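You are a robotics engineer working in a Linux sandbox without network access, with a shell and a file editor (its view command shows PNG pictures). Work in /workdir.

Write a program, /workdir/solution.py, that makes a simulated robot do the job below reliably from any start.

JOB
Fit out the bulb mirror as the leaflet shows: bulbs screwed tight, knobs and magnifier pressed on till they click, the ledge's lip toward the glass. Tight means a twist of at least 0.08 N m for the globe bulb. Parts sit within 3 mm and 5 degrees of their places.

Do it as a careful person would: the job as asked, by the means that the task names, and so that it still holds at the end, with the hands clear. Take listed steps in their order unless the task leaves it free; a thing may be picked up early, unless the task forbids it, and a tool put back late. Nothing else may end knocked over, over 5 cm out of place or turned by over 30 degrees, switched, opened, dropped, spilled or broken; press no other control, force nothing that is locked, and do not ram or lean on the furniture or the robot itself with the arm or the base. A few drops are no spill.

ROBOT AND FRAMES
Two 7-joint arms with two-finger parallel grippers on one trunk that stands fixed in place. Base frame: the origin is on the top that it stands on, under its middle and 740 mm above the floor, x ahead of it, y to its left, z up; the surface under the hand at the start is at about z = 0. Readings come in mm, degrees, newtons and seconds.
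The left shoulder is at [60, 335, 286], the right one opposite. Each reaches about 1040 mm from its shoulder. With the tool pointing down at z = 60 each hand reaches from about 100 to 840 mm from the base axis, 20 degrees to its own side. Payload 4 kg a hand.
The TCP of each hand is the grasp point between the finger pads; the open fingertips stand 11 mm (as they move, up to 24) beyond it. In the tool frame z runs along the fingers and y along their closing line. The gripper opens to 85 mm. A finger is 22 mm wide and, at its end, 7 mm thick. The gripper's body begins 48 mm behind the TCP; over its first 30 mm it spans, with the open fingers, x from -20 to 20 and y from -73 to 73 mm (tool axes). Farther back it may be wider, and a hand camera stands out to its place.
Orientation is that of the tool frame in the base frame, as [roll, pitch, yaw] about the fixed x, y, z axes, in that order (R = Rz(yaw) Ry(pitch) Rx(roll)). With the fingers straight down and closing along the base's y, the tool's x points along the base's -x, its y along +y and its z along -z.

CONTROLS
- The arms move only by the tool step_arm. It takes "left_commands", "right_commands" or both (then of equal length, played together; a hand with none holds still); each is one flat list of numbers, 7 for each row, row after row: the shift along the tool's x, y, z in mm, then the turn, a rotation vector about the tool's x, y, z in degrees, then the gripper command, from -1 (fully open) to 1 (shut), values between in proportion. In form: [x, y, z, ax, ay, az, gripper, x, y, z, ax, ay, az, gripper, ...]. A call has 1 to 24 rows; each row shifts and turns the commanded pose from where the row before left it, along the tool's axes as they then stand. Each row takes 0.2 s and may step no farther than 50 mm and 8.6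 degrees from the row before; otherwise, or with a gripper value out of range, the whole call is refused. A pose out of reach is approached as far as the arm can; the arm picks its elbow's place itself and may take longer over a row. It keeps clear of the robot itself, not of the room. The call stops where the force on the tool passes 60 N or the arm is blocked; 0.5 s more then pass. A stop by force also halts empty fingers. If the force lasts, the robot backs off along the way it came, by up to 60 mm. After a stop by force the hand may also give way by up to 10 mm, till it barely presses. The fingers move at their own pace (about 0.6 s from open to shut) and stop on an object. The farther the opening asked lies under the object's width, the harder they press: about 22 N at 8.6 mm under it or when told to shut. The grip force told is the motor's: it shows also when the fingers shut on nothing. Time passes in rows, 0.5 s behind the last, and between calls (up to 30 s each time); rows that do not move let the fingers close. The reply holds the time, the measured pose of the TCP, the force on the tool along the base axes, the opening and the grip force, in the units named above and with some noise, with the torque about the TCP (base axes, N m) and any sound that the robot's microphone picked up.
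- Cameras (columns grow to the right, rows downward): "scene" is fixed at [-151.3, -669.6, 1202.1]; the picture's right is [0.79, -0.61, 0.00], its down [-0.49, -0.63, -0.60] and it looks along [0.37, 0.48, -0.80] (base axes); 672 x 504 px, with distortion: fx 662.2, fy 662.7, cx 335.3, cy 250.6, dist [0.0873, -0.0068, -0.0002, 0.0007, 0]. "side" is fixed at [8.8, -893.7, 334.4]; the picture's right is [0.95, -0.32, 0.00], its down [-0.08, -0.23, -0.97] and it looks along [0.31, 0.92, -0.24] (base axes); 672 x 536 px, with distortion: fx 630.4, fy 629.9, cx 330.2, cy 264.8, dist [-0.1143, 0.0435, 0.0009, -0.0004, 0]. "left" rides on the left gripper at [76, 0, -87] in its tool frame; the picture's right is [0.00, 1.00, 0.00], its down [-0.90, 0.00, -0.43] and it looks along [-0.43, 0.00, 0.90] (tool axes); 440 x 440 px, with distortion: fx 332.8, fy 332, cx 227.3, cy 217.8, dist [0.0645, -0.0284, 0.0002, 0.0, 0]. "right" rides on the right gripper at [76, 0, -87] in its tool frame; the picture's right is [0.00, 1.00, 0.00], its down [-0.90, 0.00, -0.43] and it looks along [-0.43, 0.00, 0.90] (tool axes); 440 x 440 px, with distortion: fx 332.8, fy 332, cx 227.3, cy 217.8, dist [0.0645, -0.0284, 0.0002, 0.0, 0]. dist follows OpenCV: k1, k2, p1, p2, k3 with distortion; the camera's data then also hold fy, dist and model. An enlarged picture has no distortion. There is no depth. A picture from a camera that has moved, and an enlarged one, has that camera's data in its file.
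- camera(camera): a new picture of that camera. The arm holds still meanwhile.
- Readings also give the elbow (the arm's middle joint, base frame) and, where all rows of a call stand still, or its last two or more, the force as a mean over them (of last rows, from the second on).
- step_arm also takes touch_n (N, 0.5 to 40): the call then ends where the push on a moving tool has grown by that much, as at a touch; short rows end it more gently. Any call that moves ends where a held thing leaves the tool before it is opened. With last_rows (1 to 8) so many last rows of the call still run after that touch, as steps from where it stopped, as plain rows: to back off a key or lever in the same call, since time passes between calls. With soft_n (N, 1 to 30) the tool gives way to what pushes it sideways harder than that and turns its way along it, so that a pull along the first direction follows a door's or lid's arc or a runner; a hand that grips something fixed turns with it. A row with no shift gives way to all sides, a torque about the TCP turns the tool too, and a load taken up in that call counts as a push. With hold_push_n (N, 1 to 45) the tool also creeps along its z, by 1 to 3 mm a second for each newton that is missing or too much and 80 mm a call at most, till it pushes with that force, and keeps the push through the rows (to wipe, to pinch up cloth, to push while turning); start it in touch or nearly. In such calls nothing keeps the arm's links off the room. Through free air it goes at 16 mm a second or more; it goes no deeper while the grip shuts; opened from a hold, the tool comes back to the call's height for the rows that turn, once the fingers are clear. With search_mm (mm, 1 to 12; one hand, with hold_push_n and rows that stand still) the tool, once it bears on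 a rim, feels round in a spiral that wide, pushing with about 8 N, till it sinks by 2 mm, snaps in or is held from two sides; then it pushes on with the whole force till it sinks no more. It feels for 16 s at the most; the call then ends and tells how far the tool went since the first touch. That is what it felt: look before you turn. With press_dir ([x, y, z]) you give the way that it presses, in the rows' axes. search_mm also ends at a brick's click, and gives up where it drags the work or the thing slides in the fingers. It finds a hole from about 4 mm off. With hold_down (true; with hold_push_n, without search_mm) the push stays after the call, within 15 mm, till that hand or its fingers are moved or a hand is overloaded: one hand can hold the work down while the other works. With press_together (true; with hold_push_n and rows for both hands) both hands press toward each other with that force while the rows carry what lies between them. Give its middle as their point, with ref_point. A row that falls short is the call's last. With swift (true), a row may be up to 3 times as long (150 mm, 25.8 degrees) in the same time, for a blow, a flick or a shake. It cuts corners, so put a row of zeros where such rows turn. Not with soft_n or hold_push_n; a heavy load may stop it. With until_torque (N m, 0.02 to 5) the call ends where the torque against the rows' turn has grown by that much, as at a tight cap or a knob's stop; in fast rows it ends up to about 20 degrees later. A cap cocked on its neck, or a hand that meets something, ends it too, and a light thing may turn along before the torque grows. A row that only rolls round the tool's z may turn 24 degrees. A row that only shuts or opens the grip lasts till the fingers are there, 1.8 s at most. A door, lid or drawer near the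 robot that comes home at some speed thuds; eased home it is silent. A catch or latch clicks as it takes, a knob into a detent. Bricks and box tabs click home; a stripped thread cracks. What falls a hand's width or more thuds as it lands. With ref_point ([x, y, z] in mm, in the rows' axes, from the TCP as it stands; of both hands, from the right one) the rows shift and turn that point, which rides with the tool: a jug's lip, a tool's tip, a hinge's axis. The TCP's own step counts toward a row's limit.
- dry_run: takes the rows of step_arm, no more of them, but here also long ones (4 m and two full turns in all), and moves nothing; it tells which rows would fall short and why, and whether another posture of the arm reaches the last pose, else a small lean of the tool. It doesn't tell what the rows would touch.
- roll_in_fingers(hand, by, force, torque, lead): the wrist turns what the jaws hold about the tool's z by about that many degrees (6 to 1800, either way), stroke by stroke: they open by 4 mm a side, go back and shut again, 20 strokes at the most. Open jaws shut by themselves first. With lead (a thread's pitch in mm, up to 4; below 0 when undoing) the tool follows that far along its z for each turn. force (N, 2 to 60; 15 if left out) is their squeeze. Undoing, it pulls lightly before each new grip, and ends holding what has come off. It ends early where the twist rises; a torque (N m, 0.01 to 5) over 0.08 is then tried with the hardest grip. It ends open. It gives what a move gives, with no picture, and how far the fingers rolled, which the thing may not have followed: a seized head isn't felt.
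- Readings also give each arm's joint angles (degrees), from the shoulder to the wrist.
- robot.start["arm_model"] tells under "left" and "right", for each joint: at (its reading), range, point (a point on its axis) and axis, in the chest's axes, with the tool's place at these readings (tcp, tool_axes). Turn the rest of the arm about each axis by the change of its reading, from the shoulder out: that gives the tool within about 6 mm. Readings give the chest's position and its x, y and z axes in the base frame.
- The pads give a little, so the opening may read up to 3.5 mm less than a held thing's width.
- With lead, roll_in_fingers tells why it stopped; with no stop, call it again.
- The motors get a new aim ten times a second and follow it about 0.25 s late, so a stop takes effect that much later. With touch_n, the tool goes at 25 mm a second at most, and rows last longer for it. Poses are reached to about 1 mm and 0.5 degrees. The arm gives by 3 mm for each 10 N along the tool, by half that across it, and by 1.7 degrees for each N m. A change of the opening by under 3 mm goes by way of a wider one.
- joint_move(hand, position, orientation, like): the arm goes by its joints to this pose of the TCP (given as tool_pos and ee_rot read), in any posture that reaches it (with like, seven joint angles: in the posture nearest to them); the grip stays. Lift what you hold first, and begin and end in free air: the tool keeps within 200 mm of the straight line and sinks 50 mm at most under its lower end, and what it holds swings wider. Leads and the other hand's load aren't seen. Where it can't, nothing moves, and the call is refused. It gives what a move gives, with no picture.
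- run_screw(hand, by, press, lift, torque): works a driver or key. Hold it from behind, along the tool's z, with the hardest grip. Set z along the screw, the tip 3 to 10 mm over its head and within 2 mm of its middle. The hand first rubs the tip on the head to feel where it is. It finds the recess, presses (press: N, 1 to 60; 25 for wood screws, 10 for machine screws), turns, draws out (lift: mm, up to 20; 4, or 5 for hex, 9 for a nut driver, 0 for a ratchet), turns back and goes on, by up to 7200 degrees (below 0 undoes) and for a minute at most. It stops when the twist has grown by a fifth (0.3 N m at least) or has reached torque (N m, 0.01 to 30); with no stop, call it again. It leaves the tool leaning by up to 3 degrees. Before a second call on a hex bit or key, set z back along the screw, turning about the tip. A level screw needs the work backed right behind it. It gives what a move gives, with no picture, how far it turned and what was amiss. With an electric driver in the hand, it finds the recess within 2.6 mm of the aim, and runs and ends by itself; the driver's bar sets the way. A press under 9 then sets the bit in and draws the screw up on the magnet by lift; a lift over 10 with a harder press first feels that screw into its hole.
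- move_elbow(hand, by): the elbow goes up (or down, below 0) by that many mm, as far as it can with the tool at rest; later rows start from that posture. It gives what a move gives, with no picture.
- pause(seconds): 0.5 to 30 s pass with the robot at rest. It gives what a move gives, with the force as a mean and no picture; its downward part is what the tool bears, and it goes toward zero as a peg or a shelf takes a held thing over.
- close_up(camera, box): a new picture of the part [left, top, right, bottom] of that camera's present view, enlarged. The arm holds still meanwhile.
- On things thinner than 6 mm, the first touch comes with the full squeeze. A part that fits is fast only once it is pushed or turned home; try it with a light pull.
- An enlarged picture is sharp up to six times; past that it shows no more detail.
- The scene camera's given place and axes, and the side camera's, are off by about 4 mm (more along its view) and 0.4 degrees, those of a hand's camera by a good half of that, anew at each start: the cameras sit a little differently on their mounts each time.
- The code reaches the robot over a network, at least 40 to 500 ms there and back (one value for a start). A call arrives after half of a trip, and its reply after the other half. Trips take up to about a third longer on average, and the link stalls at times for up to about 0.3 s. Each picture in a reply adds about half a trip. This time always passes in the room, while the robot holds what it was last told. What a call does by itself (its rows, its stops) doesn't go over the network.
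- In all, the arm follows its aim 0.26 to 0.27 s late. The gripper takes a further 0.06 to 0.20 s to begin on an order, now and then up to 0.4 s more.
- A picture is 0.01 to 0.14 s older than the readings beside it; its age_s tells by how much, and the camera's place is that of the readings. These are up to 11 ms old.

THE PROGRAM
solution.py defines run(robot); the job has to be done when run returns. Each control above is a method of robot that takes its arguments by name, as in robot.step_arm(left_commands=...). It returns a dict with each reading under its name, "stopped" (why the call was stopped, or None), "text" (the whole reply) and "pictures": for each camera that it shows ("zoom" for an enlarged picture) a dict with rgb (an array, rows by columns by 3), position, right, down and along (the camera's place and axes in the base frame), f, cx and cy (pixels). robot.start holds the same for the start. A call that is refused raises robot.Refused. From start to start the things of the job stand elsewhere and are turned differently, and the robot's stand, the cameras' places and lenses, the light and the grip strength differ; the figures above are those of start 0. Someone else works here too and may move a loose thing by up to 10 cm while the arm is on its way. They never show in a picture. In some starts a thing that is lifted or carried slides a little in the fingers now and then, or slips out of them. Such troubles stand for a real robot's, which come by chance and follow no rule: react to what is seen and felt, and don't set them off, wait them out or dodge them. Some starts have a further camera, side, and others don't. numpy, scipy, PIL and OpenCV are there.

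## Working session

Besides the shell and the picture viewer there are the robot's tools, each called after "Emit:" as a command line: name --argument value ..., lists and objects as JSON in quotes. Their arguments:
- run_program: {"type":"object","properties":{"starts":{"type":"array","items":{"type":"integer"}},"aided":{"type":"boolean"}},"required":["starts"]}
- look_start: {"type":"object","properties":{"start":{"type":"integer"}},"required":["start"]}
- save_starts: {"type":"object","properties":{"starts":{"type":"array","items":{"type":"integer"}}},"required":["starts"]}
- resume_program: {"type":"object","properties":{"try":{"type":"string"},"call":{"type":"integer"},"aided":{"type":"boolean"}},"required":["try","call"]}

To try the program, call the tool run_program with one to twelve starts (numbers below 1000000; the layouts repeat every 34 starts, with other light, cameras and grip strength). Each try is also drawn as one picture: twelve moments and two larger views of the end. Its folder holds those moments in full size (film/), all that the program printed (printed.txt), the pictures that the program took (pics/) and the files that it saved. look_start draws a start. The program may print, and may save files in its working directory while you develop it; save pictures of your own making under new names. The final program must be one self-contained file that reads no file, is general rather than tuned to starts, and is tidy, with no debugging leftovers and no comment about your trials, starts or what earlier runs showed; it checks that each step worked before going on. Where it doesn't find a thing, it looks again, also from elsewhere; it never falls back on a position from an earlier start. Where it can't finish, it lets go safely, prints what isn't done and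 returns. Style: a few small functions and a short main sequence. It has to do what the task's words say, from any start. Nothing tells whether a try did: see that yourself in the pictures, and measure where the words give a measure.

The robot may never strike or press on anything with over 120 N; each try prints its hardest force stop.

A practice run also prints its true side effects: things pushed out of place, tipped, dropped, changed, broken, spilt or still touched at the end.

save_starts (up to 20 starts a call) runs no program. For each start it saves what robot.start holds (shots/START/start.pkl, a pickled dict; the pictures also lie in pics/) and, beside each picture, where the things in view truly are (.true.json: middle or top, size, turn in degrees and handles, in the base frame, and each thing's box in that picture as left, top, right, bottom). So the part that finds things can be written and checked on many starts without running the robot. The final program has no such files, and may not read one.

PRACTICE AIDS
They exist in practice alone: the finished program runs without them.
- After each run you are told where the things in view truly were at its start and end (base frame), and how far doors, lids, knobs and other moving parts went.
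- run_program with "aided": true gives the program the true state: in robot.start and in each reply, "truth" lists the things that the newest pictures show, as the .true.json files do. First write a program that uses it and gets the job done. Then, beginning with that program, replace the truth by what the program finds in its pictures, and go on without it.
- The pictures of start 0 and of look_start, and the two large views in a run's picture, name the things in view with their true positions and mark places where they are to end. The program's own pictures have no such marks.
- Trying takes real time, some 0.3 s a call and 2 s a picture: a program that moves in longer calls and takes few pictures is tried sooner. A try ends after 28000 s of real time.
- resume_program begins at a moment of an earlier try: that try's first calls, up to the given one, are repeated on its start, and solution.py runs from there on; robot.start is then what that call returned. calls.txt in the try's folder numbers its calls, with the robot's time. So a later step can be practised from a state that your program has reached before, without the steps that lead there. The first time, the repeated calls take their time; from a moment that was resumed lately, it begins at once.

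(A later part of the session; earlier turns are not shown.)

Emit:
run_program --starts '[173,174,176,180,181,190,194,196,197,198,200,203]' --aided true

```text
start 173: the program ran to its end; ended at 2417 s after 823 calls; force stops 0; side effects: none; picture: runs/020_start173/film.png
truly, at the start (base frame, mm): bulb mirror frame middle [279.0, -71.0, 29.0], turned 26.0 degrees; phone ledge middle [208.0, -448.0, 13.0], turned 109.0 degrees; globe bulb middle [408.0, 381.0, 41.0], turned 48.0 degrees; globe bulb middle [322.0, 159.0, 41.0], turned -79.0 degrees; globe bulb middle [211.0, 194.0, 41.0], turned -54.0 degrees; globe bulb middle [244.0, 264.0, 41.0], turned 98.0 degrees; globe bulb middle [414.0, 166.0, 41.0], turned 172.0 degrees; globe bulb middle [516.0, 222.0, 41.0], turned 1.0 degrees; dimmer knob middle [362.0, -316.0, 16.0], turned 92.0 degrees; dimmer knob middle [542.0, -287.0, 14.0], turned -88.0 degrees; round magnifier middle [409.0, -407.0, 15.0], turned 164.0 degrees; bulb holder middle [363.0, 245.0, 17.0], turned -90.0 degrees; bulb mirror leaflet middle [643.0, -45.0, 133.0], turned -90.0 degrees; blue work board middle [363.0, -45.0, 8.0], turned -90.0 degrees; dressing table light button middle [738.0, -480.0, 363.0], slid to -0.0 (shut 0.0, open 3.0)
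truly, at the end (base frame, mm): bulb mirror frame middle [279.0, -72.0, 29.0], turned 26.0 degrees; phone ledge middle [322.0, -161.0, 47.0], turned 26.0 degrees; globe bulb middle [162.0, -116.0, 59.0], turned -75.0 degrees; globe bulb middle [422.0, -81.0, 59.0], turned 18.0 degrees; globe bulb middle [387.0, -9.0, 59.0], turned -118.0 degrees; globe bulb middle [196.0, -189.0, 59.0], turned 138.0 degrees; globe bulb middle [353.0, 64.0, 59.0], turned -146.0 degrees; globe bulb middle [127.0, -44.0, 59.0], turned -76.0 degrees; dimmer knob middle [256.0, -198.0, 52.0], turned 104.0 degrees; dimmer knob middle [391.0, -133.0, 52.0], turned -12.0 degrees; round magnifier middle [298.0, 15.0, 51.0], turned -6.0 degrees; bulb holder middle [363.0, 245.0, 17.0], turned -90.0 degrees
truly, parts that move: dressing table light button slides from 0 (shut) to 3 (open) mm: -0 at the start, -0 to -0 on the way, -0 at the end; ceiling light button slides from 0 (shut) to 3 (open) mm: -0 at the start, -0 to -0 on the way, -0 at the end
[2417] The mirror is fitted out.

start 174: the program ran to its end; ended at 2440 s after 920 calls; force stops 0; side effects: none; picture: runs/020_start174/film.png
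truly, at the start (base frame, mm): bulb mirror frame middle [358.0, -95.0, 29.0], turned -90.0 degrees; phone ledge middle [224.0, -388.0, 13.0], turned 73.0 degrees; globe bulb middle [333.0, 322.0, 41.0], turned -93.0 degrees; globe bulb middle [400.0, 314.0, 41.0], turned 17.0 degrees; globe bulb middle [323.0, 100.0, 41.0], turned 5.0 degrees; globe bulb middle [470.0, 299.0, 41.0], turned 78.0 degrees; globe bulb middle [228.0, 300.0, 41.0], turned -91.0 degrees; globe bulb middle [212.0, 169.0, 41.0], turned -25.0 degrees; dimmer knob middle [333.0, -454.0, 16.0], turned -122.0 degrees; dimmer knob middle [196.0, -189.0, 16.0], turned 133.0 degrees; round magnifier middle [322.0, -311.0, 15.0], turned 12.0 degrees; bulb holder middle [363.0, 195.0, 17.0], turned -90.0 degrees; dressing table light button middle [738.0, -530.0, 363.0], slid to -0.0 (shut 0.0, open 3.0); bulb mirror leaflet middle [643.0, -95.0, 133.0], turned -90.0 degrees; blue work board middle [363.0, -95.0, 8.0], turned -90.0 degrees; ceiling light button middle [738.0, -590.0, 363.0], slid to -0.0 (shut 0.0, open 3.0)
truly, at the end (base frame, mm): bulb mirror frame middle [359.0, -95.0, 29.0], turned -90.0 degrees; phone ledge middle [259.0, -95.0, 47.0], turned -90.0 degrees; globe bulb middle [449.0, 30.0, 59.0], turned -115.0 degrees; globe bulb middle [449.0, -220.0, 59.0], turned -98.0 degrees; globe bulb middle [369.0, -220.0, 59.0], turned 7.0 degrees; globe bulb middle [369.0, 30.0, 59.0], turned 49.0 degrees; globe bulb middle [289.0, 30.0, 59.0], turned 12.0 degrees; globe bulb middle [289.0, -220.0, 59.0], turned -129.0 degrees; dimmer knob middle [255.0, -20.0, 52.0], turned -69.0 degrees; dimmer knob middle [255.0, -170.0, 52.0], turned 44.0 degrees; round magnifier middle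 [429.0, -150.0, 51.0], turned -93.0 degrees; bulb holder middle [363.0, 195.0, 17.0], turned -90.0 degrees
truly, parts that move: dressing table light button slides from 0 (shut) to 3 (open) mm: -0 at the start, -0 to -0 on the way, -0 at the end; ceiling light button slides from 0 (shut) to 3 (open) mm: -0 at the start, -0 to -0 on the way, -0 at the end
[942] Looking again, as the bulb is no longer where it was.
[2440] The mirror is fitted out.

start 176: the program ran to its end; ended at 2246 s after 823 calls; force stops 0; side effects: none; picture: runs/020_start176/film.png
truly, at the start (base frame, mm): bulb mirror frame middle [308.0, 5.0, 29.0], turned -90.0 degrees; phone ledge middle [243.0, -196.0, 13.0], turned -179.0 degrees; globe bulb middle [352.0, 416.0, 41.0], turned -159.0 degrees; globe bulb middle [454.0, 304.0, 41.0], turned -93.0 degrees; globe bulb middle [417.0, 416.0, 41.0], turned 81.0 degrees; globe bulb middle [126.0, 63.0, 35.0], turned -58.0 degrees; globe bulb middle [167.0, 237.0, 41.0], turned 10.0 degrees; globe bulb middle [234.0, 399.0, 21.0], turned -177.0 degrees; dimmer knob middle [133.0, -23.0, 14.0], turned -1.0 degrees; dimmer knob middle [137.0, -325.0, 14.0], turned -120.0 degrees; round magnifier middle [440.0, -215.0, 15.0], turned 110.0 degrees; bulb holder middle [313.0, 295.0, 17.0], turned -90.0 degrees; bulb mirror leaflet middle [593.0, 5.0, 133.0], turned -90.0 degrees; blue work board middle [313.0, 5.0, 8.0], turned -90.0 degrees
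truly, at the end (base frame, mm): bulb mirror frame middle [308.0, 6.0, 29.0], turned -90.0 degrees; phone ledge middle [208.0, 6.0, 47.0], turned -90.0 degrees; globe bulb middle [237.0, 130.0, 59.0], turned 138.0 degrees; globe bulb middle [317.0, 131.0, 59.0], turned -151.0 degrees; globe bulb middle [397.0, 131.0, 59.0], turned -23.0 degrees; globe bulb middle [238.0, -120.0, 59.0], turned 3.0 degrees; globe bulb middle [318.0, -119.0, 59.0], turned 11.0 degrees; globe bulb middle [398.0, -119.0, 60.0], turned 4.0 degrees; dimmer knob middle [204.0, -70.0, 52.0], turned 49.0 degrees; dimmer knob middle [203.0, 80.0, 52.0], turned -69.0 degrees; round magnifier middle [378.0, -49.0, 51.0], turned 110.0 degrees; bulb holder middle [313.0, 295.0, 17.0], turned -90.0 degrees; ceiling light button middle [688.0, -490.0, 363.0], slid to -0.0 (shut 0.0, open 3.0); dressing table light button middle [688.0, -430.0, 363.0], slid to -0.0 (shut 0.0, open 3.0)
truly, parts that move: ceiling light button slides from 0 (shut) to 3 (open) mm: -0 at the start, -0 to -0 on the way, -0 at the end; dressing table light button slides from 0 (shut) to 3 (open) mm: -0 at the start, -0 to -0 on the way, -0 at the end
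[2246] The mirror is fitted out.

start 180: the program ran to its end; ended at 2386 s after 839 calls; force stops 0; side effects: none; picture: runs/020_start180/film.png
truly, at the start (base frame, mm): bulb mirror frame middle [358.0, 105.0, 29.0], turned -90.0 degrees; phone ledge middle [344.0, -296.0, 13.0], turned -105.0 degrees; globe bulb middle [84.0, 452.0, 15.0], turned 13.0 degrees; globe bulb middle [180.0, 258.0, 35.0], turned -128.0 degrees; globe bulb middle [418.0, 489.0, 41.0], turned -36.0 degrees; globe bulb middle [495.0, 513.0, 41.0], turned 134.0 degrees; globe bulb middle [228.0, 421.0, 41.0], turned 77.0 degrees; globe bulb middle [466.0, 309.0, 41.0], turned 112.0 degrees; dimmer knob middle [512.0, -211.0, 16.0], turned -76.0 degrees; dimmer knob middle [227.0, -143.0, 16.0], turned -168.0 degrees; round magnifier middle [222.0, -262.0, 15.0], turned 68.0 degrees; bulb holder middle [363.0, 395.0, 17.0], turned -90.0 degrees; blue work board middle [363.0, 105.0, 8.0], turned -90.0 degrees; bulb mirror leaflet middle [650.0, 129.0, 133.0], turned -89.0 degrees
truly, at the end (base frame, mm): bulb mirror frame middle [358.0, 105.0, 29.0], turned -90.0 degrees; globe bulb middle [448.0, -20.0, 59.0], turned 50.0 degrees; globe bulb middle [288.0, -20.0, 59.0], turned -36.0 degrees; globe bulb middle [368.0, 230.0, 59.0], turned -48.0 degrees; globe bulb middle [368.0, -20.0, 59.0], turned 45.0 degrees; globe bulb middle [448.0, 230.0, 59.0], turned -56.0 degrees; globe bulb middle [288.0, 230.0, 59.0], turned 69.0 degrees; dimmer knob middle [254.0, 30.0, 52.0], turned -97.0 degrees; round magnifier middle [428.0, 50.0, 51.0], turned -21.0 degrees; bulb holder middle [363.0, 395.0, 17.0], turned -90.0 degrees
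truly, parts that move: dressing table light button slides from 0 (shut) to 3 (open) mm: -0 at the start, -0 to -0 on the way, -0 at the end; ceiling light button slides from 0 (shut) to 3 (open) mm: -0 at the start, -0 to -0 on the way, -0 at the end
[2386] The mirror is fitted out.

start 181: the program ran to its end; ended at 2459 s after 875 calls; force stops 0; side effects: none; picture: runs/020_start181/film.png
truly, at the start (base frame, mm): bulb mirror frame middle [300.0, 7.0, 29.0], turned 8.0 degrees; phone ledge middle [336.0, -337.0, 13.0], turned 82.0 degrees; globe bulb middle [164.0, 266.0, 41.0], turned 100.0 degrees; globe bulb middle [324.0, 466.0, 41.0], turned 126.0 degrees; globe bulb middle [178.0, 463.0, 41.0], turned -61.0 degrees; globe bulb middle [451.0, 444.0, 41.0], turned -128.0 degrees; globe bulb middle [282.0, 218.0, 41.0], turned -177.0 degrees; globe bulb middle [432.0, 295.0, 41.0], turned 59.0 degrees; dimmer knob middle [451.0, -294.0, 16.0], turned -169.0 degrees; dimmer knob middle [176.0, -250.0, 16.0], turned 115.0 degrees; round magnifier middle [270.0, -329.0, 15.0], turned 156.0 degrees; bulb holder middle [313.0, 345.0, 17.0], turned -90.0 degrees; bulb mirror leaflet middle [593.0, 55.0, 133.0], turned -90.0 degrees; dressing table light button middle [688.0, -380.0, 363.0], slid to -0.0 (shut 0.0, open 3.0); blue work board middle [313.0, 55.0, 8.0], turned -90.0 degrees
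truly, at the end (base frame, mm): bulb mirror frame middle [300.0, 7.0, 29.0], turned 7.0 degrees; phone ledge middle [314.0, -91.0, 47.0], turned 7.0 degrees; globe bulb middle [423.0, 33.0, 59.0], turned 63.0 degrees; globe bulb middle [434.0, -46.0, 59.0], turned 136.0 degrees; globe bulb middle [413.0, 113.0, 59.0], turned 128.0 degrees; globe bulb middle [165.0, 80.0, 59.0], turned -149.0 degrees; globe bulb middle [175.0, 1.0, 59.0], turned 164.0 degrees; globe bulb middle [186.0, -79.0, 59.0], turned -142.0 degrees; dimmer knob middle [240.0, -106.0, 52.0], turned 172.0 degrees; dimmer knob middle [388.0, -86.0, 52.0], turned 47.0 degrees; round magnifier middle [346.0, 84.0, 51.0], turned 161.0 degrees; bulb holder middle [313.0, 345.0, 17.0], turned -90.0 degrees; dressing table light button middle [688.0, -380.0, 363.0], slid to -0.0 (shut 0.0, open 3.0)
truly, parts that move: dressing table light button slides from 0 (shut) to 3 (open) mm: -0 at the start, -0 to -0 on the way, -0 at the end
[370] Looking again, as the right hand missed the knob.
[2459] The mirror is fitted out.

start 190: the program ran to its end; ended at 2168 s after 816 calls; force stops 0; side effects: none; picture: runs/020_start190/film.png
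truly, at the start (base frame, mm): bulb mirror frame middle [279.0, -49.0, 29.0], turned 69.0 degrees; phone ledge middle [376.0, -463.0, 13.0], turned 74.0 degrees; globe bulb middle [377.0, 366.0, 41.0], turned 35.0 degrees; globe bulb middle [205.0, 317.0, 41.0], turned 153.0 degrees; globe bulb middle [506.0, 4.0, 41.0], turned -89.0 degrees; globe bulb middle [245.0, 207.0, 41.0], turned 18.0 degrees; globe bulb middle [182.0, 227.0, 35.0], turned 3.0 degrees; globe bulb middle [511.0, 226.0, 41.0], turned 124.0 degrees; dimmer knob middle [182.0, -333.0, 13.0], turned -96.0 degrees; dimmer knob middle [179.0, -280.0, 13.0], turned -69.0 degrees; round magnifier middle [648.0, -320.0, 9.0], turned 149.0 degrees; bulb holder middle [363.0, 245.0, 17.0], turned -90.0 degrees; bulb mirror leaflet middle [643.0, -45.0, 133.0], turned -90.0 degrees; blue work board middle [363.0, -45.0, 8.0], turned -90.0 degrees; dressing table light button middle [738.0, -480.0, 363.0], slid to -0.0 (shut 0.0, open 3.0); ceiling light button middle [738.0, -540.0, 363.0], slid to -0.0 (shut 0.0, open 3.0)
truly, at the end (base frame, mm): bulb mirror frame middle [279.0, -48.0, 29.0], turned 68.0 degrees; phone ledge middle [371.0, -84.0, 47.0], turned 68.0 degrees; globe bulb middle [223.0, -160.0, 59.0], turned -97.0 degrees; globe bulb middle [149.0, -131.0, 59.0], turned -138.0 degrees; globe bulb middle [241.0, 102.0, 59.0], turned -92.0 degrees; globe bulb middle [315.0, 72.0, 59.0], turned -91.0 degrees; globe bulb middle [390.0, 42.0, 59.0], turned 112.0 degrees; globe bulb middle [298.0, -190.0, 59.0], turned 119.0 degrees; dimmer knob middle [348.0, -156.0, 52.0], turned -49.0 degrees; dimmer knob middle [403.0, -17.0, 52.0], turned -59.0 degrees; round magnifier middle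 [234.0, 29.0, 51.0], turned -128.0 degrees; bulb holder middle [363.0, 245.0, 17.0], turned -90.0 degrees
truly, parts that move: dressing table light button slides from 0 (shut) to 3 (open) mm: -0 at the start, -0 to -0 on the way, -0 at the end; ceiling light button slides from 0 (shut) to 3 (open) mm: -0 at the start, -0 to -0 on the way, -0 at the end
[2168] The mirror is fitted out.

start 194: the program ran to its end; ended at 2306 s after 846 calls; force stops 0; side effects: none; picture: runs/020_start194/film.png
truly, at the start (base frame, mm): bulb mirror frame middle [356.0, 31.0, 29.0], turned -90.0 degrees; phone ledge middle [559.0, -267.0, 10.0], turned -44.0 degrees; globe bulb middle [212.0, 350.0, 41.0], turned -20.0 degrees; globe bulb middle [485.0, 370.0, 41.0], turned 166.0 degrees; globe bulb middle [234.0, 436.0, 41.0], turned 115.0 degrees; globe bulb middle [285.0, 283.0, 45.0], turned -90.0 degrees; globe bulb middle [150.0, 78.0, 16.0], turned -81.0 degrees; globe bulb middle [193.0, 274.0, 41.0], turned 50.0 degrees; dimmer knob middle [187.0, -314.0, 15.0], turned 104.0 degrees; dimmer knob middle [450.0, -369.0, 16.0], turned -3.0 degrees; round magnifier middle [332.0, -324.0, 15.0], turned 38.0 degrees; blue work board middle [361.0, 31.0, 8.0], turned -90.0 degrees; bulb holder middle [361.0, 321.0, 17.0], turned -90.0 degrees; bulb mirror leaflet middle [651.0, 51.0, 133.0], turned -90.0 degrees; dressing table light button middle [738.0, -380.0, 363.0], slid to -0.0 (shut 0.0, open 3.0)
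truly, at the end (base frame, mm): bulb mirror frame middle [357.0, 30.0, 29.0], turned -90.0 degrees; phone ledge middle [257.0, 30.0, 47.0], turned -90.0 degrees; globe bulb middle [287.0, 155.0, 59.0], turned -49.0 degrees; globe bulb middle [367.0, 155.0, 59.0], turned 17.0 degrees; globe bulb middle [447.0, 155.0, 59.0], turned 131.0 degrees; globe bulb middle [287.0, -95.0, 59.0], turned -148.0 degrees; globe bulb middle [447.0, -95.0, 59.0], turned -141.0 degrees; globe bulb middle [367.0, -95.0, 59.0], turned 50.0 degrees; dimmer knob middle [253.0, -45.0, 52.0], turned 143.0 degrees; dimmer knob middle [253.0, 105.0, 52.0], turned -22.0 degrees; round magnifier middle [427.0, -25.0, 51.0], turned 172.0 degrees; bulb holder middle [361.0, 321.0, 17.0], turned -90.0 degrees
truly, parts that move: dressing table light button slides from 0 (shut) to 3 (open) mm: -0 at the start, -0 to -0 on the way, -0 at the end
[2306] The mirror is fitted out.

start 196: the program ran to its end; ended at 2216 s after 839 calls; force stops 0; side effects: none; picture: runs/020_start196/film.png
truly, at the start (base frame, mm): bulb mirror frame middle [250.0, -24.0, 28.0], turned 166.0 degrees; phone ledge middle [218.0, -238.0, 13.0], turned -70.0 degrees; globe bulb middle [350.0, 183.0, 41.0], turned -111.0 degrees; globe bulb middle [298.0, 433.0, 41.0], turned 107.0 degrees; globe bulb middle [522.0, 369.0, 41.0], turned -38.0 degrees; globe bulb middle [498.0, 69.0, 41.0], turned -18.0 degrees; globe bulb middle [429.0, 401.0, 21.0], turned -8.0 degrees; globe bulb middle [202.0, 356.0, 41.0], turned -99.0 degrees; dimmer knob middle [235.0, -328.0, 16.0], turned -111.0 degrees; dimmer knob middle [524.0, -318.0, 16.0], turned -106.0 degrees; round magnifier middle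 [490.0, -176.0, 15.0], turned -112.0 degrees; bulb mirror leaflet middle [647.0, -9.0, 133.0], turned -90.0 degrees; blue work board middle [363.0, 5.0, 8.0], turned -90.0 degrees; bulb holder middle [363.0, 295.0, 17.0], turned -90.0 degrees; dressing table light button middle [738.0, -430.0, 363.0], slid to -0.0 (shut 0.0, open 3.0)
truly, at the end (base frame, mm): bulb mirror frame middle [250.0, -24.0, 28.0], turned 166.0 degrees; phone ledge middle [273.0, 73.0, 46.0], turned 166.0 degrees; globe bulb middle [387.0, 14.0, 60.0], turned -137.0 degrees; globe bulb middle [144.0, 73.0, 57.0], turned 19.0 degrees; globe bulb middle [350.0, -141.0, 59.0], turned -96.0 degrees; globe bulb middle [368.0, -63.0, 60.0], turned -30.0 degrees; globe bulb middle [107.0, -82.0, 56.0], turned 91.0 degrees; globe bulb middle [125.0, -4.0, 57.0], turned -36.0 degrees; dimmer knob middle [201.0, 95.0, 50.0], turned -99.0 degrees; dimmer knob middle [347.0, 59.0, 52.0], turned 14.0 degrees; round magnifier middle [179.0, -79.0, 49.0], turned -67.0 degrees; bulb holder middle [363.0, 295.0, 17.0], turned -90.0 degrees
truly, parts that move: dressing table light button slides from 0 (shut) to 3 (open) mm: -0 at the start, -0 to -0 on the way, -0 at the end; ceiling light button slides from 0 (shut) to 3 (open) mm: -0 at the start, -0 to -0 on the way, -0 at the end
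[2216] The mirror is fitted out.

start 197: the program ran to its end; ended at 2116 s after 752 calls; force stops 0; side effects: none; picture: runs/020_start197/film.png
truly, at the start (base frame, mm): bulb mirror frame middle [358.0, 55.0, 29.0], turned -90.0 degrees; phone ledge middle [209.0, -190.0, 13.0], turned -86.0 degrees; globe bulb middle [268.0, 461.0, 41.0], turned 115.0 degrees; globe bulb middle [180.0, 128.0, 35.0], turned 29.0 degrees; globe bulb middle [515.0, 434.0, 41.0], turned -92.0 degrees; globe bulb middle [511.0, 350.0, 41.0], turned -19.0 degrees; globe bulb middle [113.0, 84.0, 16.0], turned -150.0 degrees; globe bulb middle [420.0, 256.0, 41.0], turned -123.0 degrees; dimmer knob middle [133.0, -260.0, 10.0], turned 120.0 degrees; dimmer knob middle [305.0, -148.0, 16.0], turned -153.0 degrees; round magnifier middle [276.0, -343.0, 15.0], turned -179.0 degrees; bulb holder middle [363.0, 345.0, 17.0], turned -90.0 degrees; blue work board middle [363.0, 55.0, 8.0], turned -90.0 degrees; bulb mirror leaflet middle [645.0, 59.0, 133.0], turned -90.0 degrees
truly, at the end (base frame, mm): bulb mirror frame middle [358.0, 54.0, 29.0], turned -90.0 degrees; phone ledge middle [259.0, 54.0, 47.0], turned -90.0 degrees; globe bulb middle [368.0, -71.0, 59.0], turned 118.0 degrees; globe bulb middle [288.0, -71.0, 59.0], turned -1.0 degrees; globe bulb middle [448.0, 179.0, 59.0], turned -62.0 degrees; globe bulb middle [368.0, 179.0, 59.0], turned 57.0 degrees; globe bulb middle [448.0, -71.0, 59.0], turned 79.0 degrees; globe bulb middle [288.0, 179.0, 59.0], turned -106.0 degrees; dimmer knob middle [254.0, 129.0, 52.0], turned 15.0 degrees; dimmer knob middle [254.0, -21.0, 52.0], turned 148.0 degrees; round magnifier middle [428.0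, -1.0, 51.0], turned -61.0 degrees; bulb holder middle [363.0, 345.0, 17.0], turned -90.0 degrees
truly, parts that move: dressing table light button slides from 0 (shut) to 3 (open) mm: -0 at the start, -0 to -0 on the way, -0 at the end
[2116] The mirror is fitted out.

start 198: the program ran to its end; ended at 2086 s after 785 calls; force stops 0; side effects: none; picture: runs/020_start198/film.png
truly, at the start (base frame, mm): bulb mirror frame middle [358.0, -45.0, 29.0], turned -90.0 degrees; phone ledge middle [272.0, -475.0, 13.0], turned 95.0 degrees; globe bulb middle [311.0, 347.0, 41.0], turned 169.0 degrees; globe bulb middle [200.0, 163.0, 41.0], turned 94.0 degrees; globe bulb middle [383.0, 350.0, 41.0], turned 29.0 degrees; globe bulb middle [275.0, 153.0, 41.0], turned 93.0 degrees; globe bulb middle [500.0, 213.0, 41.0], turned -166.0 degrees; globe bulb middle [211.0, 229.0, 41.0], turned -140.0 degrees; dimmer knob middle [430.0, -436.0, 16.0], turned -79.0 degrees; dimmer knob middle [147.0, -333.0, 10.0], turned 77.0 degrees; round magnifier middle [285.0, -306.0, 15.0], turned -80.0 degrees; bulb holder middle [363.0, 245.0, 17.0], turned -90.0 degrees; bulb mirror leaflet middle [643.0, -45.0, 133.0], turned -90.0 degrees; blue work board middle [363.0, -45.0, 8.0], turned -90.0 degrees; dressing table light button middle [738.0, -480.0, 363.0], slid to -0.0 (shut 0.0, open 3.0)
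truly, at the end (base frame, mm): bulb mirror frame middle [358.0, -44.0, 29.0], turned -90.0 degrees; phone ledge middle [258.0, -44.0, 47.0], turned -90.0 degrees; globe bulb middle [447.0, 81.0, 59.0], turned 82.0 degrees; globe bulb middle [448.0, -169.0, 59.0], turned -51.0 degrees; globe bulb middle [367.0, 81.0, 59.0], turned 47.0 degrees; globe bulb middle [368.0, -169.0, 59.0], turned 76.0 degrees; globe bulb middle [287.0, 81.0, 59.0], turned -105.0 degrees; globe bulb middle [288.0, -169.0, 59.0], turned 178.0 degrees; dimmer knob middle [253.0, 31.0, 52.0], turned -87.0 degrees; dimmer knob middle [254.0, -119.0, 52.0], turned 111.0 degrees; round magnifier middle [428.0, -99.0, 51.0], turned 15.0 degrees; bulb holder middle [363.0, 245.0, 17.0], turned -90.0 degrees
truly, parts that move: dressing table light button slides from 0 (shut) to 3 (open) mm: -0 at the start, -0 to -0 on the way, -0 at the end; ceiling light button slides from 0 (shut) to 3 (open) mm: -0 at the start, -0 to -0 on the way, -0 at the end
[2086] The mirror is fitted out.

start 200: the program ran to its end; ended at 1668 s after 702 calls; force stops 0; side effects: none; picture: runs/020_start200/film.png
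truly, at the start (base frame, mm): bulb mirror frame middle [283.0, -45.0, 29.0], turned 98.0 degrees; phone ledge middle [259.0, -411.0, 13.0], turned 59.0 degrees; globe bulb middle [136.0, 260.0, 35.0], turned -36.0 degrees; globe bulb middle [171.0, 383.0, 41.0], turned 146.0 degrees; globe bulb middle [491.0, 309.0, 35.0], turned 158.0 degrees; globe bulb middle [208.0, 208.0, 41.0], turned 119.0 degrees; globe bulb middle [315.0, 415.0, 41.0], turned 71.0 degrees; globe bulb middle [381.0, 390.0, 41.0], turned 53.0 degrees; dimmer knob middle [277.0, -338.0, 16.0], turned -154.0 degrees; dimmer knob middle [330.0, -385.0, 16.0], turned -55.0 degrees; round magnifier middle [362.0, -310.0, 15.0], turned 15.0 degrees; bulb mirror leaflet middle [593.0, 18.0, 133.0], turned -90.0 degrees; blue work board middle [313.0, 5.0, 8.0], turned -90.0 degrees; bulb holder middle [313.0, 295.0, 17.0], turned -90.0 degrees
truly, at the end (base frame, mm): bulb mirror frame middle [283.0, -45.0, 29.0], turned 98.0 degrees; phone ledge middle [381.0, -31.0, 47.0], turned 98.0 degrees; globe bulb middle [136.0, 260.0, 35.0], turned -36.0 degrees; globe bulb middle [224.0, 412.0, 22.0], turned 125.0 degrees; globe bulb middle [491.0, 309.0, 35.0], turned 158.0 degrees; globe bulb middle [212.0, -182.0, 59.0], turned 99.0 degrees; globe bulb middle [370.0, -159.0, 59.0], turned 64.0 degrees; globe bulb middle [291.0, -170.0, 59.0], turned -5.0 degrees; dimmer knob middle [375.0, 44.0, 52.0], turned 169.0 degrees; dimmer knob middle [397.0, -104.0, 52.0], turned -140.0 degrees; round magnifier middle [206.0, -1.0, 51.0], turned 140.0 degrees; bulb holder middle [313.0, 295.0, 17.0], turned -90.0 degrees
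[1459] Looking again, as the bulb is no longer where it was.
n.py", line 1052, in find_parts
    for agreeing, where in finder(views, SEARCHED) if agreeing > 0.4]
                           ~~~~~~^^^^^^^^^^^^^^^^^
  File "solution.py", line 549, in find_bulbs
    for axes in ([Z] * int(centre[2] > 47), stem_axes(views_of(views, centre, 9), centre)))
                                            ~~~~~~~~~^^^^^^^^^^^^^^^^^^^^^^^^^^^^^^^^^^^^
  File "solution.py", line 536, in stem_axes
    best = distinct([(merit[k], shift(*axes[k])) for k in np.argsort(-merit)[:300]], 0.2, axes=3)
                      ~~~~~^^^
TypeError: 'int' object is not subscriptable

start 203: the program ran to its end; ended at 2477 s after 836 calls; force stops 0; side effects: none; picture: runs/020_start203/film.png
truly, at the start (base frame, mm): bulb mirror frame middle [379.0, 72.0, 29.0], turned 85.0 degrees; phone ledge middle [509.0, -208.0, 13.0], turned -50.0 degrees; globe bulb middle [199.0, 252.0, 41.0], turned -8.0 degrees; globe bulb middle [299.0, 477.0, 41.0], turned 151.0 degrees; globe bulb middle [228.0, 335.0, 41.0], turned 97.0 degrees; globe bulb middle [183.0, 176.0, 20.0], turned -69.0 degrees; globe bulb middle [543.0, 357.0, 35.0], turned 123.0 degrees; globe bulb middle [367.0, 469.0, 41.0], turned -171.0 degrees; dimmer knob middle [183.0, -44.0, 14.0], turned 2.0 degrees; dimmer knob middle [488.0, -321.0, 16.0], turned 55.0 degrees; round magnifier middle [267.0, -315.0, 15.0], turned -165.0 degrees; bulb holder middle [363.0, 345.0, 17.0], turned -90.0 degrees; blue work board middle [363.0, 55.0, 8.0], turned -90.0 degrees; bulb mirror leaflet middle [643.0, 55.0, 133.0], turned -90.0 degrees
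truly, at the end (base frame, mm): bulb mirror frame middle [379.0, 73.0, 29.0], turned 85.0 degrees; phone ledge middle [478.0, 64.0, 47.0], turned 85.0 degrees; globe bulb middle [379.0, 198.0, 59.0], turned -87.0 degrees; globe bulb middle [459.0, 191.0, 59.0], turned 133.0 degrees; globe bulb middle [438.0, -58.0, 59.0], turned 64.0 degrees; globe bulb middle [300.0, 205.0, 59.0], turned -30.0 degrees; globe bulb middle [358.0, -51.0, 59.0], turned -16.0 degrees; globe bulb middle [279.0, -44.0, 59.0], turned 96.0 degrees; dimmer knob middle [489.0, 139.0, 52.0], turned 55.0 degrees; dimmer knob middle [476.0, -11.0, 52.0], turned 80.0 degrees; round magnifier middle [314.0, 133.0, 51.0], turned -177.0 degrees; bulb holder middle [363.0, 345.0, 17.0], turned -90.0 degrees
[2477] The mirror is fitted out.
```

```bash
cd /workdir && wc -l src/* && cat build.sh
```

```text
   78 src/10_geometry.py
   88 src/20_shapes.py
   63 src/25_hand.py
  164 src/30_vision.py
  205 src/35_finding.py
  168 src/40_arms.py
  162 src/50_planning.py
  187 src/60_work.py
  236 src/70_skills.py
 1351 total
#!/bin/bash
# ./build.sh            -> final solution.py ;  ./build.sh dev/trace.py [dev/x.py] -> with dev additions
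cd /workdir; cat src/*.py "$@" > solution.py; python3 -c "import ast;ast.parse(open('solution.py').read())" && wc -l solution.py
```

```bash
cd /workdir && cat src/10_geometry.py src/20_shapes.py src/25_hand.py
```

```text
"""Fits out the bulb mirror in the leaflet's order: ledge, knobs, magnifier, left bulbs, right bulbs.

Lengths are in mm and angles in degrees. A pose is a 4 x 4 matrix, in the base frame unless said otherwise.
"""
from collections import namedtuple
from contextlib import suppress
from functools import lru_cache
from itertools import islice, product

import cv2
import numpy as np
from scipy import ndimage
from scipy.spatial import ConvexHull
from scipy.spatial.transform import Rotation

X, Y, Z = np.eye(3)


class Trouble(Exception):
    """A step did not work out."""


# ---------------------------------------------------------------- poses

def pose(position=(0, 0, 0), axes=np.eye(3)):
    matrix = np.eye(4)
    matrix[:3, :3], matrix[:3, 3] = axes, position
    return matrix


def shift(x=0, y=0, z=0):
    return pose((x, y, z))


def turn(x=0, y=0, z=0):
    return pose(axes=cv2.Rodrigues(np.radians([x, y, z]))[0])


def nudge(six):
    """The pose for a shift and a rotation vector."""
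    return pose(six[:3], turn(*six[3:])[:3, :3])


def difference(start, end):
    """The shift and the rotation vector, in the axes of start, that lead to end."""
    step = inv(start) @ end
    return np.r_[step[:3, 3], Rotation.from_matrix(step[:3, :3]).as_rotvec(degrees=True)]


def inv(matrix):
    return np.linalg.inv(matrix)


def apply(matrix, points):
    return np.asarray(points) @ matrix[:3, :3].T + matrix[:3, 3]


def raised(matrix, height):
    return shift(z=height) @ matrix


def norm(vectors):
    return np.linalg.norm(vectors, axis=-1)


def unit(vectors):
    return vectors / np.maximum(norm(vectors), 1e-9)[..., None]


def angle(a, b):
    return np.degrees(np.arccos(np.clip(np.dot(unit(a), unit(b)), -1, 1)))


def tipped(start, end):
    """The shortest turn that takes one direction to another."""
    aside = np.cross(start, [0.1, 0.7, 0.3]) * 1e-9
    axis = np.cross(start, end) + aside
    return turn(*axis / norm(axis) * angle(start, end))


# ---------------------------------------------------------------- shapes

def box(xs, ys, zs):
    return np.array(list(product(xs, ys, zs)), float)


def lathe(*profile, at=(0, 0), sides=36):
    """The corners of a body of revolution about z, from pairs of radius and height."""
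    around = np.linspace(0, 2 * np.pi, sides, endpoint=False)
    return np.array([(at[0] + r * np.cos(a), at[1] + r * np.sin(a), z) for r, z in profile for a in around])


def directions(count):
    """Unit vectors spread evenly over the sphere."""
    z = np.linspace(-1, 1, 2 * count + 1)[1::2]
    around = np.arange(count) * np.pi * (3 - 5 ** 0.5)
    return np.c_[np.sqrt(1 - z * z) * np.cos(around), np.sqrt(1 - z * z) * np.sin(around), z]


class Shape:
    """A body of convex pieces. A camera knows it by its flat marks and, if it has a tint, by its outline."""

    def __init__(self, name, pieces, marks=(), tint=None, hidden_under=-np.inf):
        self.name, self.pieces, self.marks, self.tint, self.hidden_under = name, pieces, marks, tint, hidden_under

    def sunk(self, level):
        """The same shape, with what lies under that level of its own out of sight."""
        return Shape(self.name, self.pieces, self.marks, self.tint, level)


class Thing:
    def __init__(self, shape, where):
        self.shape, self.pose = shape, where

    @property
    def centre(self):
        return self.pose[:3, 3]

    def pieces(self):
        return [apply(self.pose, piece) for piece in self.shape.pieces]


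def pieces_of(things):
    return [piece for thing in things for piece in thing.pieces()]


# The frame's origin lies on its top face, with y toward the top of the mirror.
FACE = 39.7  # the height of that face: the thickness of the frame and the work board
SLOT = (0, -109)
KNOB_PINS = [(-75, -109), (75, -109)]
MAGNIFIER_PIN = (55, 65)
SOCKETS = [(x, y) for x in (-125, 125) for y in (5, -75, 85)]
FRAME = Shape("frame",
              [box((-160, 160), (-135, 125), (-34, 0))]
              + [lathe((8, 0), (3, 12), at=pin, sides=8) for pin in KNOB_PINS + [MAGNIFIER_PIN]]
              + [lathe((15, 0), (15, 4), at=socket, sides=8) for socket in SOCKETS],
              [lathe((15, 4), at=socket) for socket in SOCKETS]
              + [lathe((8, 2), at=pin) for pin in KNOB_PINS + [MAGNIFIER_PIN]]
              + [box((-35.5, 35.5), (-112.1, -105.9), [0]), box((-91.7, 91.7), (-82.8, 110.7), [0.7])])

# The work board carries the bulb holder and a low rack.
BOARD = Shape("work board",
              [box((-170, 170), (-450, 450), (-6, 0)), box((-106, 106), (222, 358), (0, 21)),
               box((91, 109), (-330, -270), (0, 10))],
              [box((-170, 170), (-450, 450), [0]), box((-106, 106), (222, 358), [21])]
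              + [lathe((7.5, 21), at=hole) for hole in product((-76, 0, 76), (252, 328))])

# The leaflet leans back from its foot, with the wall behind it. It is ruled into panels.
SHEET, *PANELS = [apply(shift(z=4.5) @ turn(y=-60), box(up, across, [0])) for up, across in
                  [((0, 300), (-210, 210))] + [((9, 140), (y, y + 100.5)) for y in (-201, -100.5, 0, 100.5)]]
LEAFLET = Shape("leaflet", [np.vstack([SHEET, box((0, 190), (-210, 210), [0]), box([190], (-210, 210), [265])]),
                            box((185, 400), (-800, 800), (0, 900))], [SHEET, *PANELS])

TRUNK = Shape("trunk", [lathe((47, 0), (47, 45)), lathe((35, 45), (35, 85)), box((-105, 75), (-25, 25), (85, 105)),
                        np.vstack([lathe((17, 105)), lathe((17, 900), at=(-160, 0))])]
              + [lathe((53, 0), (53, 700), at=(60, y)) for y in (-330, 330)])

KNOB = Shape("knob", [lathe((13.3, -10), (14, -9), (14, 8.5), (12.5, 10))], tint="gold")
MAGNIFIER = Shape("magnifier", [lathe((26, -9), (27, -8), (27, 7.5), (26, 9))], [lathe((24, 9))], tint="any")

# The bulb's origin is the middle of its globe; the ledge's is that of its plate, with y toward the lip's side.
GLOBE = 19.9
STEM = [(12.7, -15.5), (10.7, -31.5), (6.8, -31.6), (6.8, -48.5), (3.5, -51.5)]
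BULB = Shape("bulb", [directions(400) * GLOBE, lathe(*STEM[:2]), lathe(*STEM[2:])], tint="any")
LEDGE = Shape("ledge", [np.vstack([box(*(np.outer([34.1, 1.6, 22.1] + 0.9 * axis, (-1, 1)))) for axis in (X, Y, Z)]),
                        box((-35, 35), (1, 11.5), (19, 23))], tint="gold")


# ---------------------------------------------------------------- the hand

DOWN = turn(x=180)  # the tool with its fingers straight down


def fingertip(width):
    """How far the fingertips stand beyond the TCP at that opening."""
    return 10.9 + 55 * (np.sqrt(1 - (width / 114.3 - 0.089) ** 2) - 0.756)


def finger_pieces(width):
    """The pieces of both fingers in the tool's axes, each with eight corners."""
    tip, inner = fingertip(width), width / 2
    pad = box((-11, 11), (inner, inner + 7.5), (tip - 38, tip))
    back = box((-11, 11), (inner + 7, inner + 14), (tip - 45, tip - 6))
    link = box((-18, 18), (inner + 2, inner + 33), (0, tip - 38))
    link[::2] = box((-20, 20), (5, 64 + width / 8), [-58 - width / 5])
    return [piece * [1, side, 1] for piece in (pad, back, link) for side in (-1, 1)]


# The gripper's body, the camera with its mount, and the wrist.
BODY = [box((-22, 22), (-40, 40), (-100, -48)), box((-40, 40), (-66, 66), (-100, -70)),
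        box((-58, 103), (-18, 18), (-137, -80)), box((-48, 83), (-50, 50), (-171, -134)),
        box((-48, 48), (-48, 48), (-360, -171))]


@lru_cache(None)
def skin(*widths):
    """Points all over the hand, with the fingers at these openings and a little room around the body."""
    body = [piece + 4 * np.sign(piece - piece.mean(axis=0)) for piece in BODY]
    points = []
    for piece in [piece for width in widths for piece in finger_pieces(width)] + body:
        corners = piece.reshape(2, 2, 2, 3)
        counts = [norm(np.diff(corners, axis=k)).max() // 13 + 2 for k in range(3)]
        grid = ndimage.zoom(corners, [count / 2 for count in counts] + [1], order=1, mode="nearest")
        points.append(grid[~ndimage.binary_erosion(np.ones(grid.shape[:3]))])
    return np.vstack(points)


def opening_for(width):
    return min(width + 16, 85)


# A grip is the tool's pose in the part's axes, with the part's width between the pads.
# One that is not firm is only good for lifting the part out of a corner.
Grip = namedtuple("Grip", "pose width firm", defaults=[True])


def grips(width, depth, centre=(0, 0, 0), azimuths=range(0, 360, 10), tilts=range(-180, 180, 10), skews=(0,),
          firm=True):
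    """Grips that close across the part's z axis, or skew to that, with the fingertips that far past the centre."""
    back = DOWN @ shift(z=depth - fingertip(width))
    return [Grip(shift(*centre) @ turn(z=azimuth) @ turn(x=skew) @ turn(y=tilt) @ back, width, firm)
            for azimuth, skew, tilt in product(azimuths, skews, tilts)]


GRIPS = {KNOB: grips(28, 5), MAGNIFIER: grips(54, 5),
         BULB: grips(40, 14) + grips(40, 14, tilts=range(-120, 121, 15), skews=(-28, 28))
         + grips(39, 3, tilts=range(-120, 121, 15), skews=(-35, 0, 35), firm=False),
         LEDGE: grips(14, 10, (0, 4.5, 13), (0, 180), (0, -15, 15)) + grips(70, 3, (0, 0, 16), (90, 270))
         + [Grip(turn(y=90) @ grip.pose, 46) for grip in grips(46, 5.5, azimuths=(90, 270))]}
```

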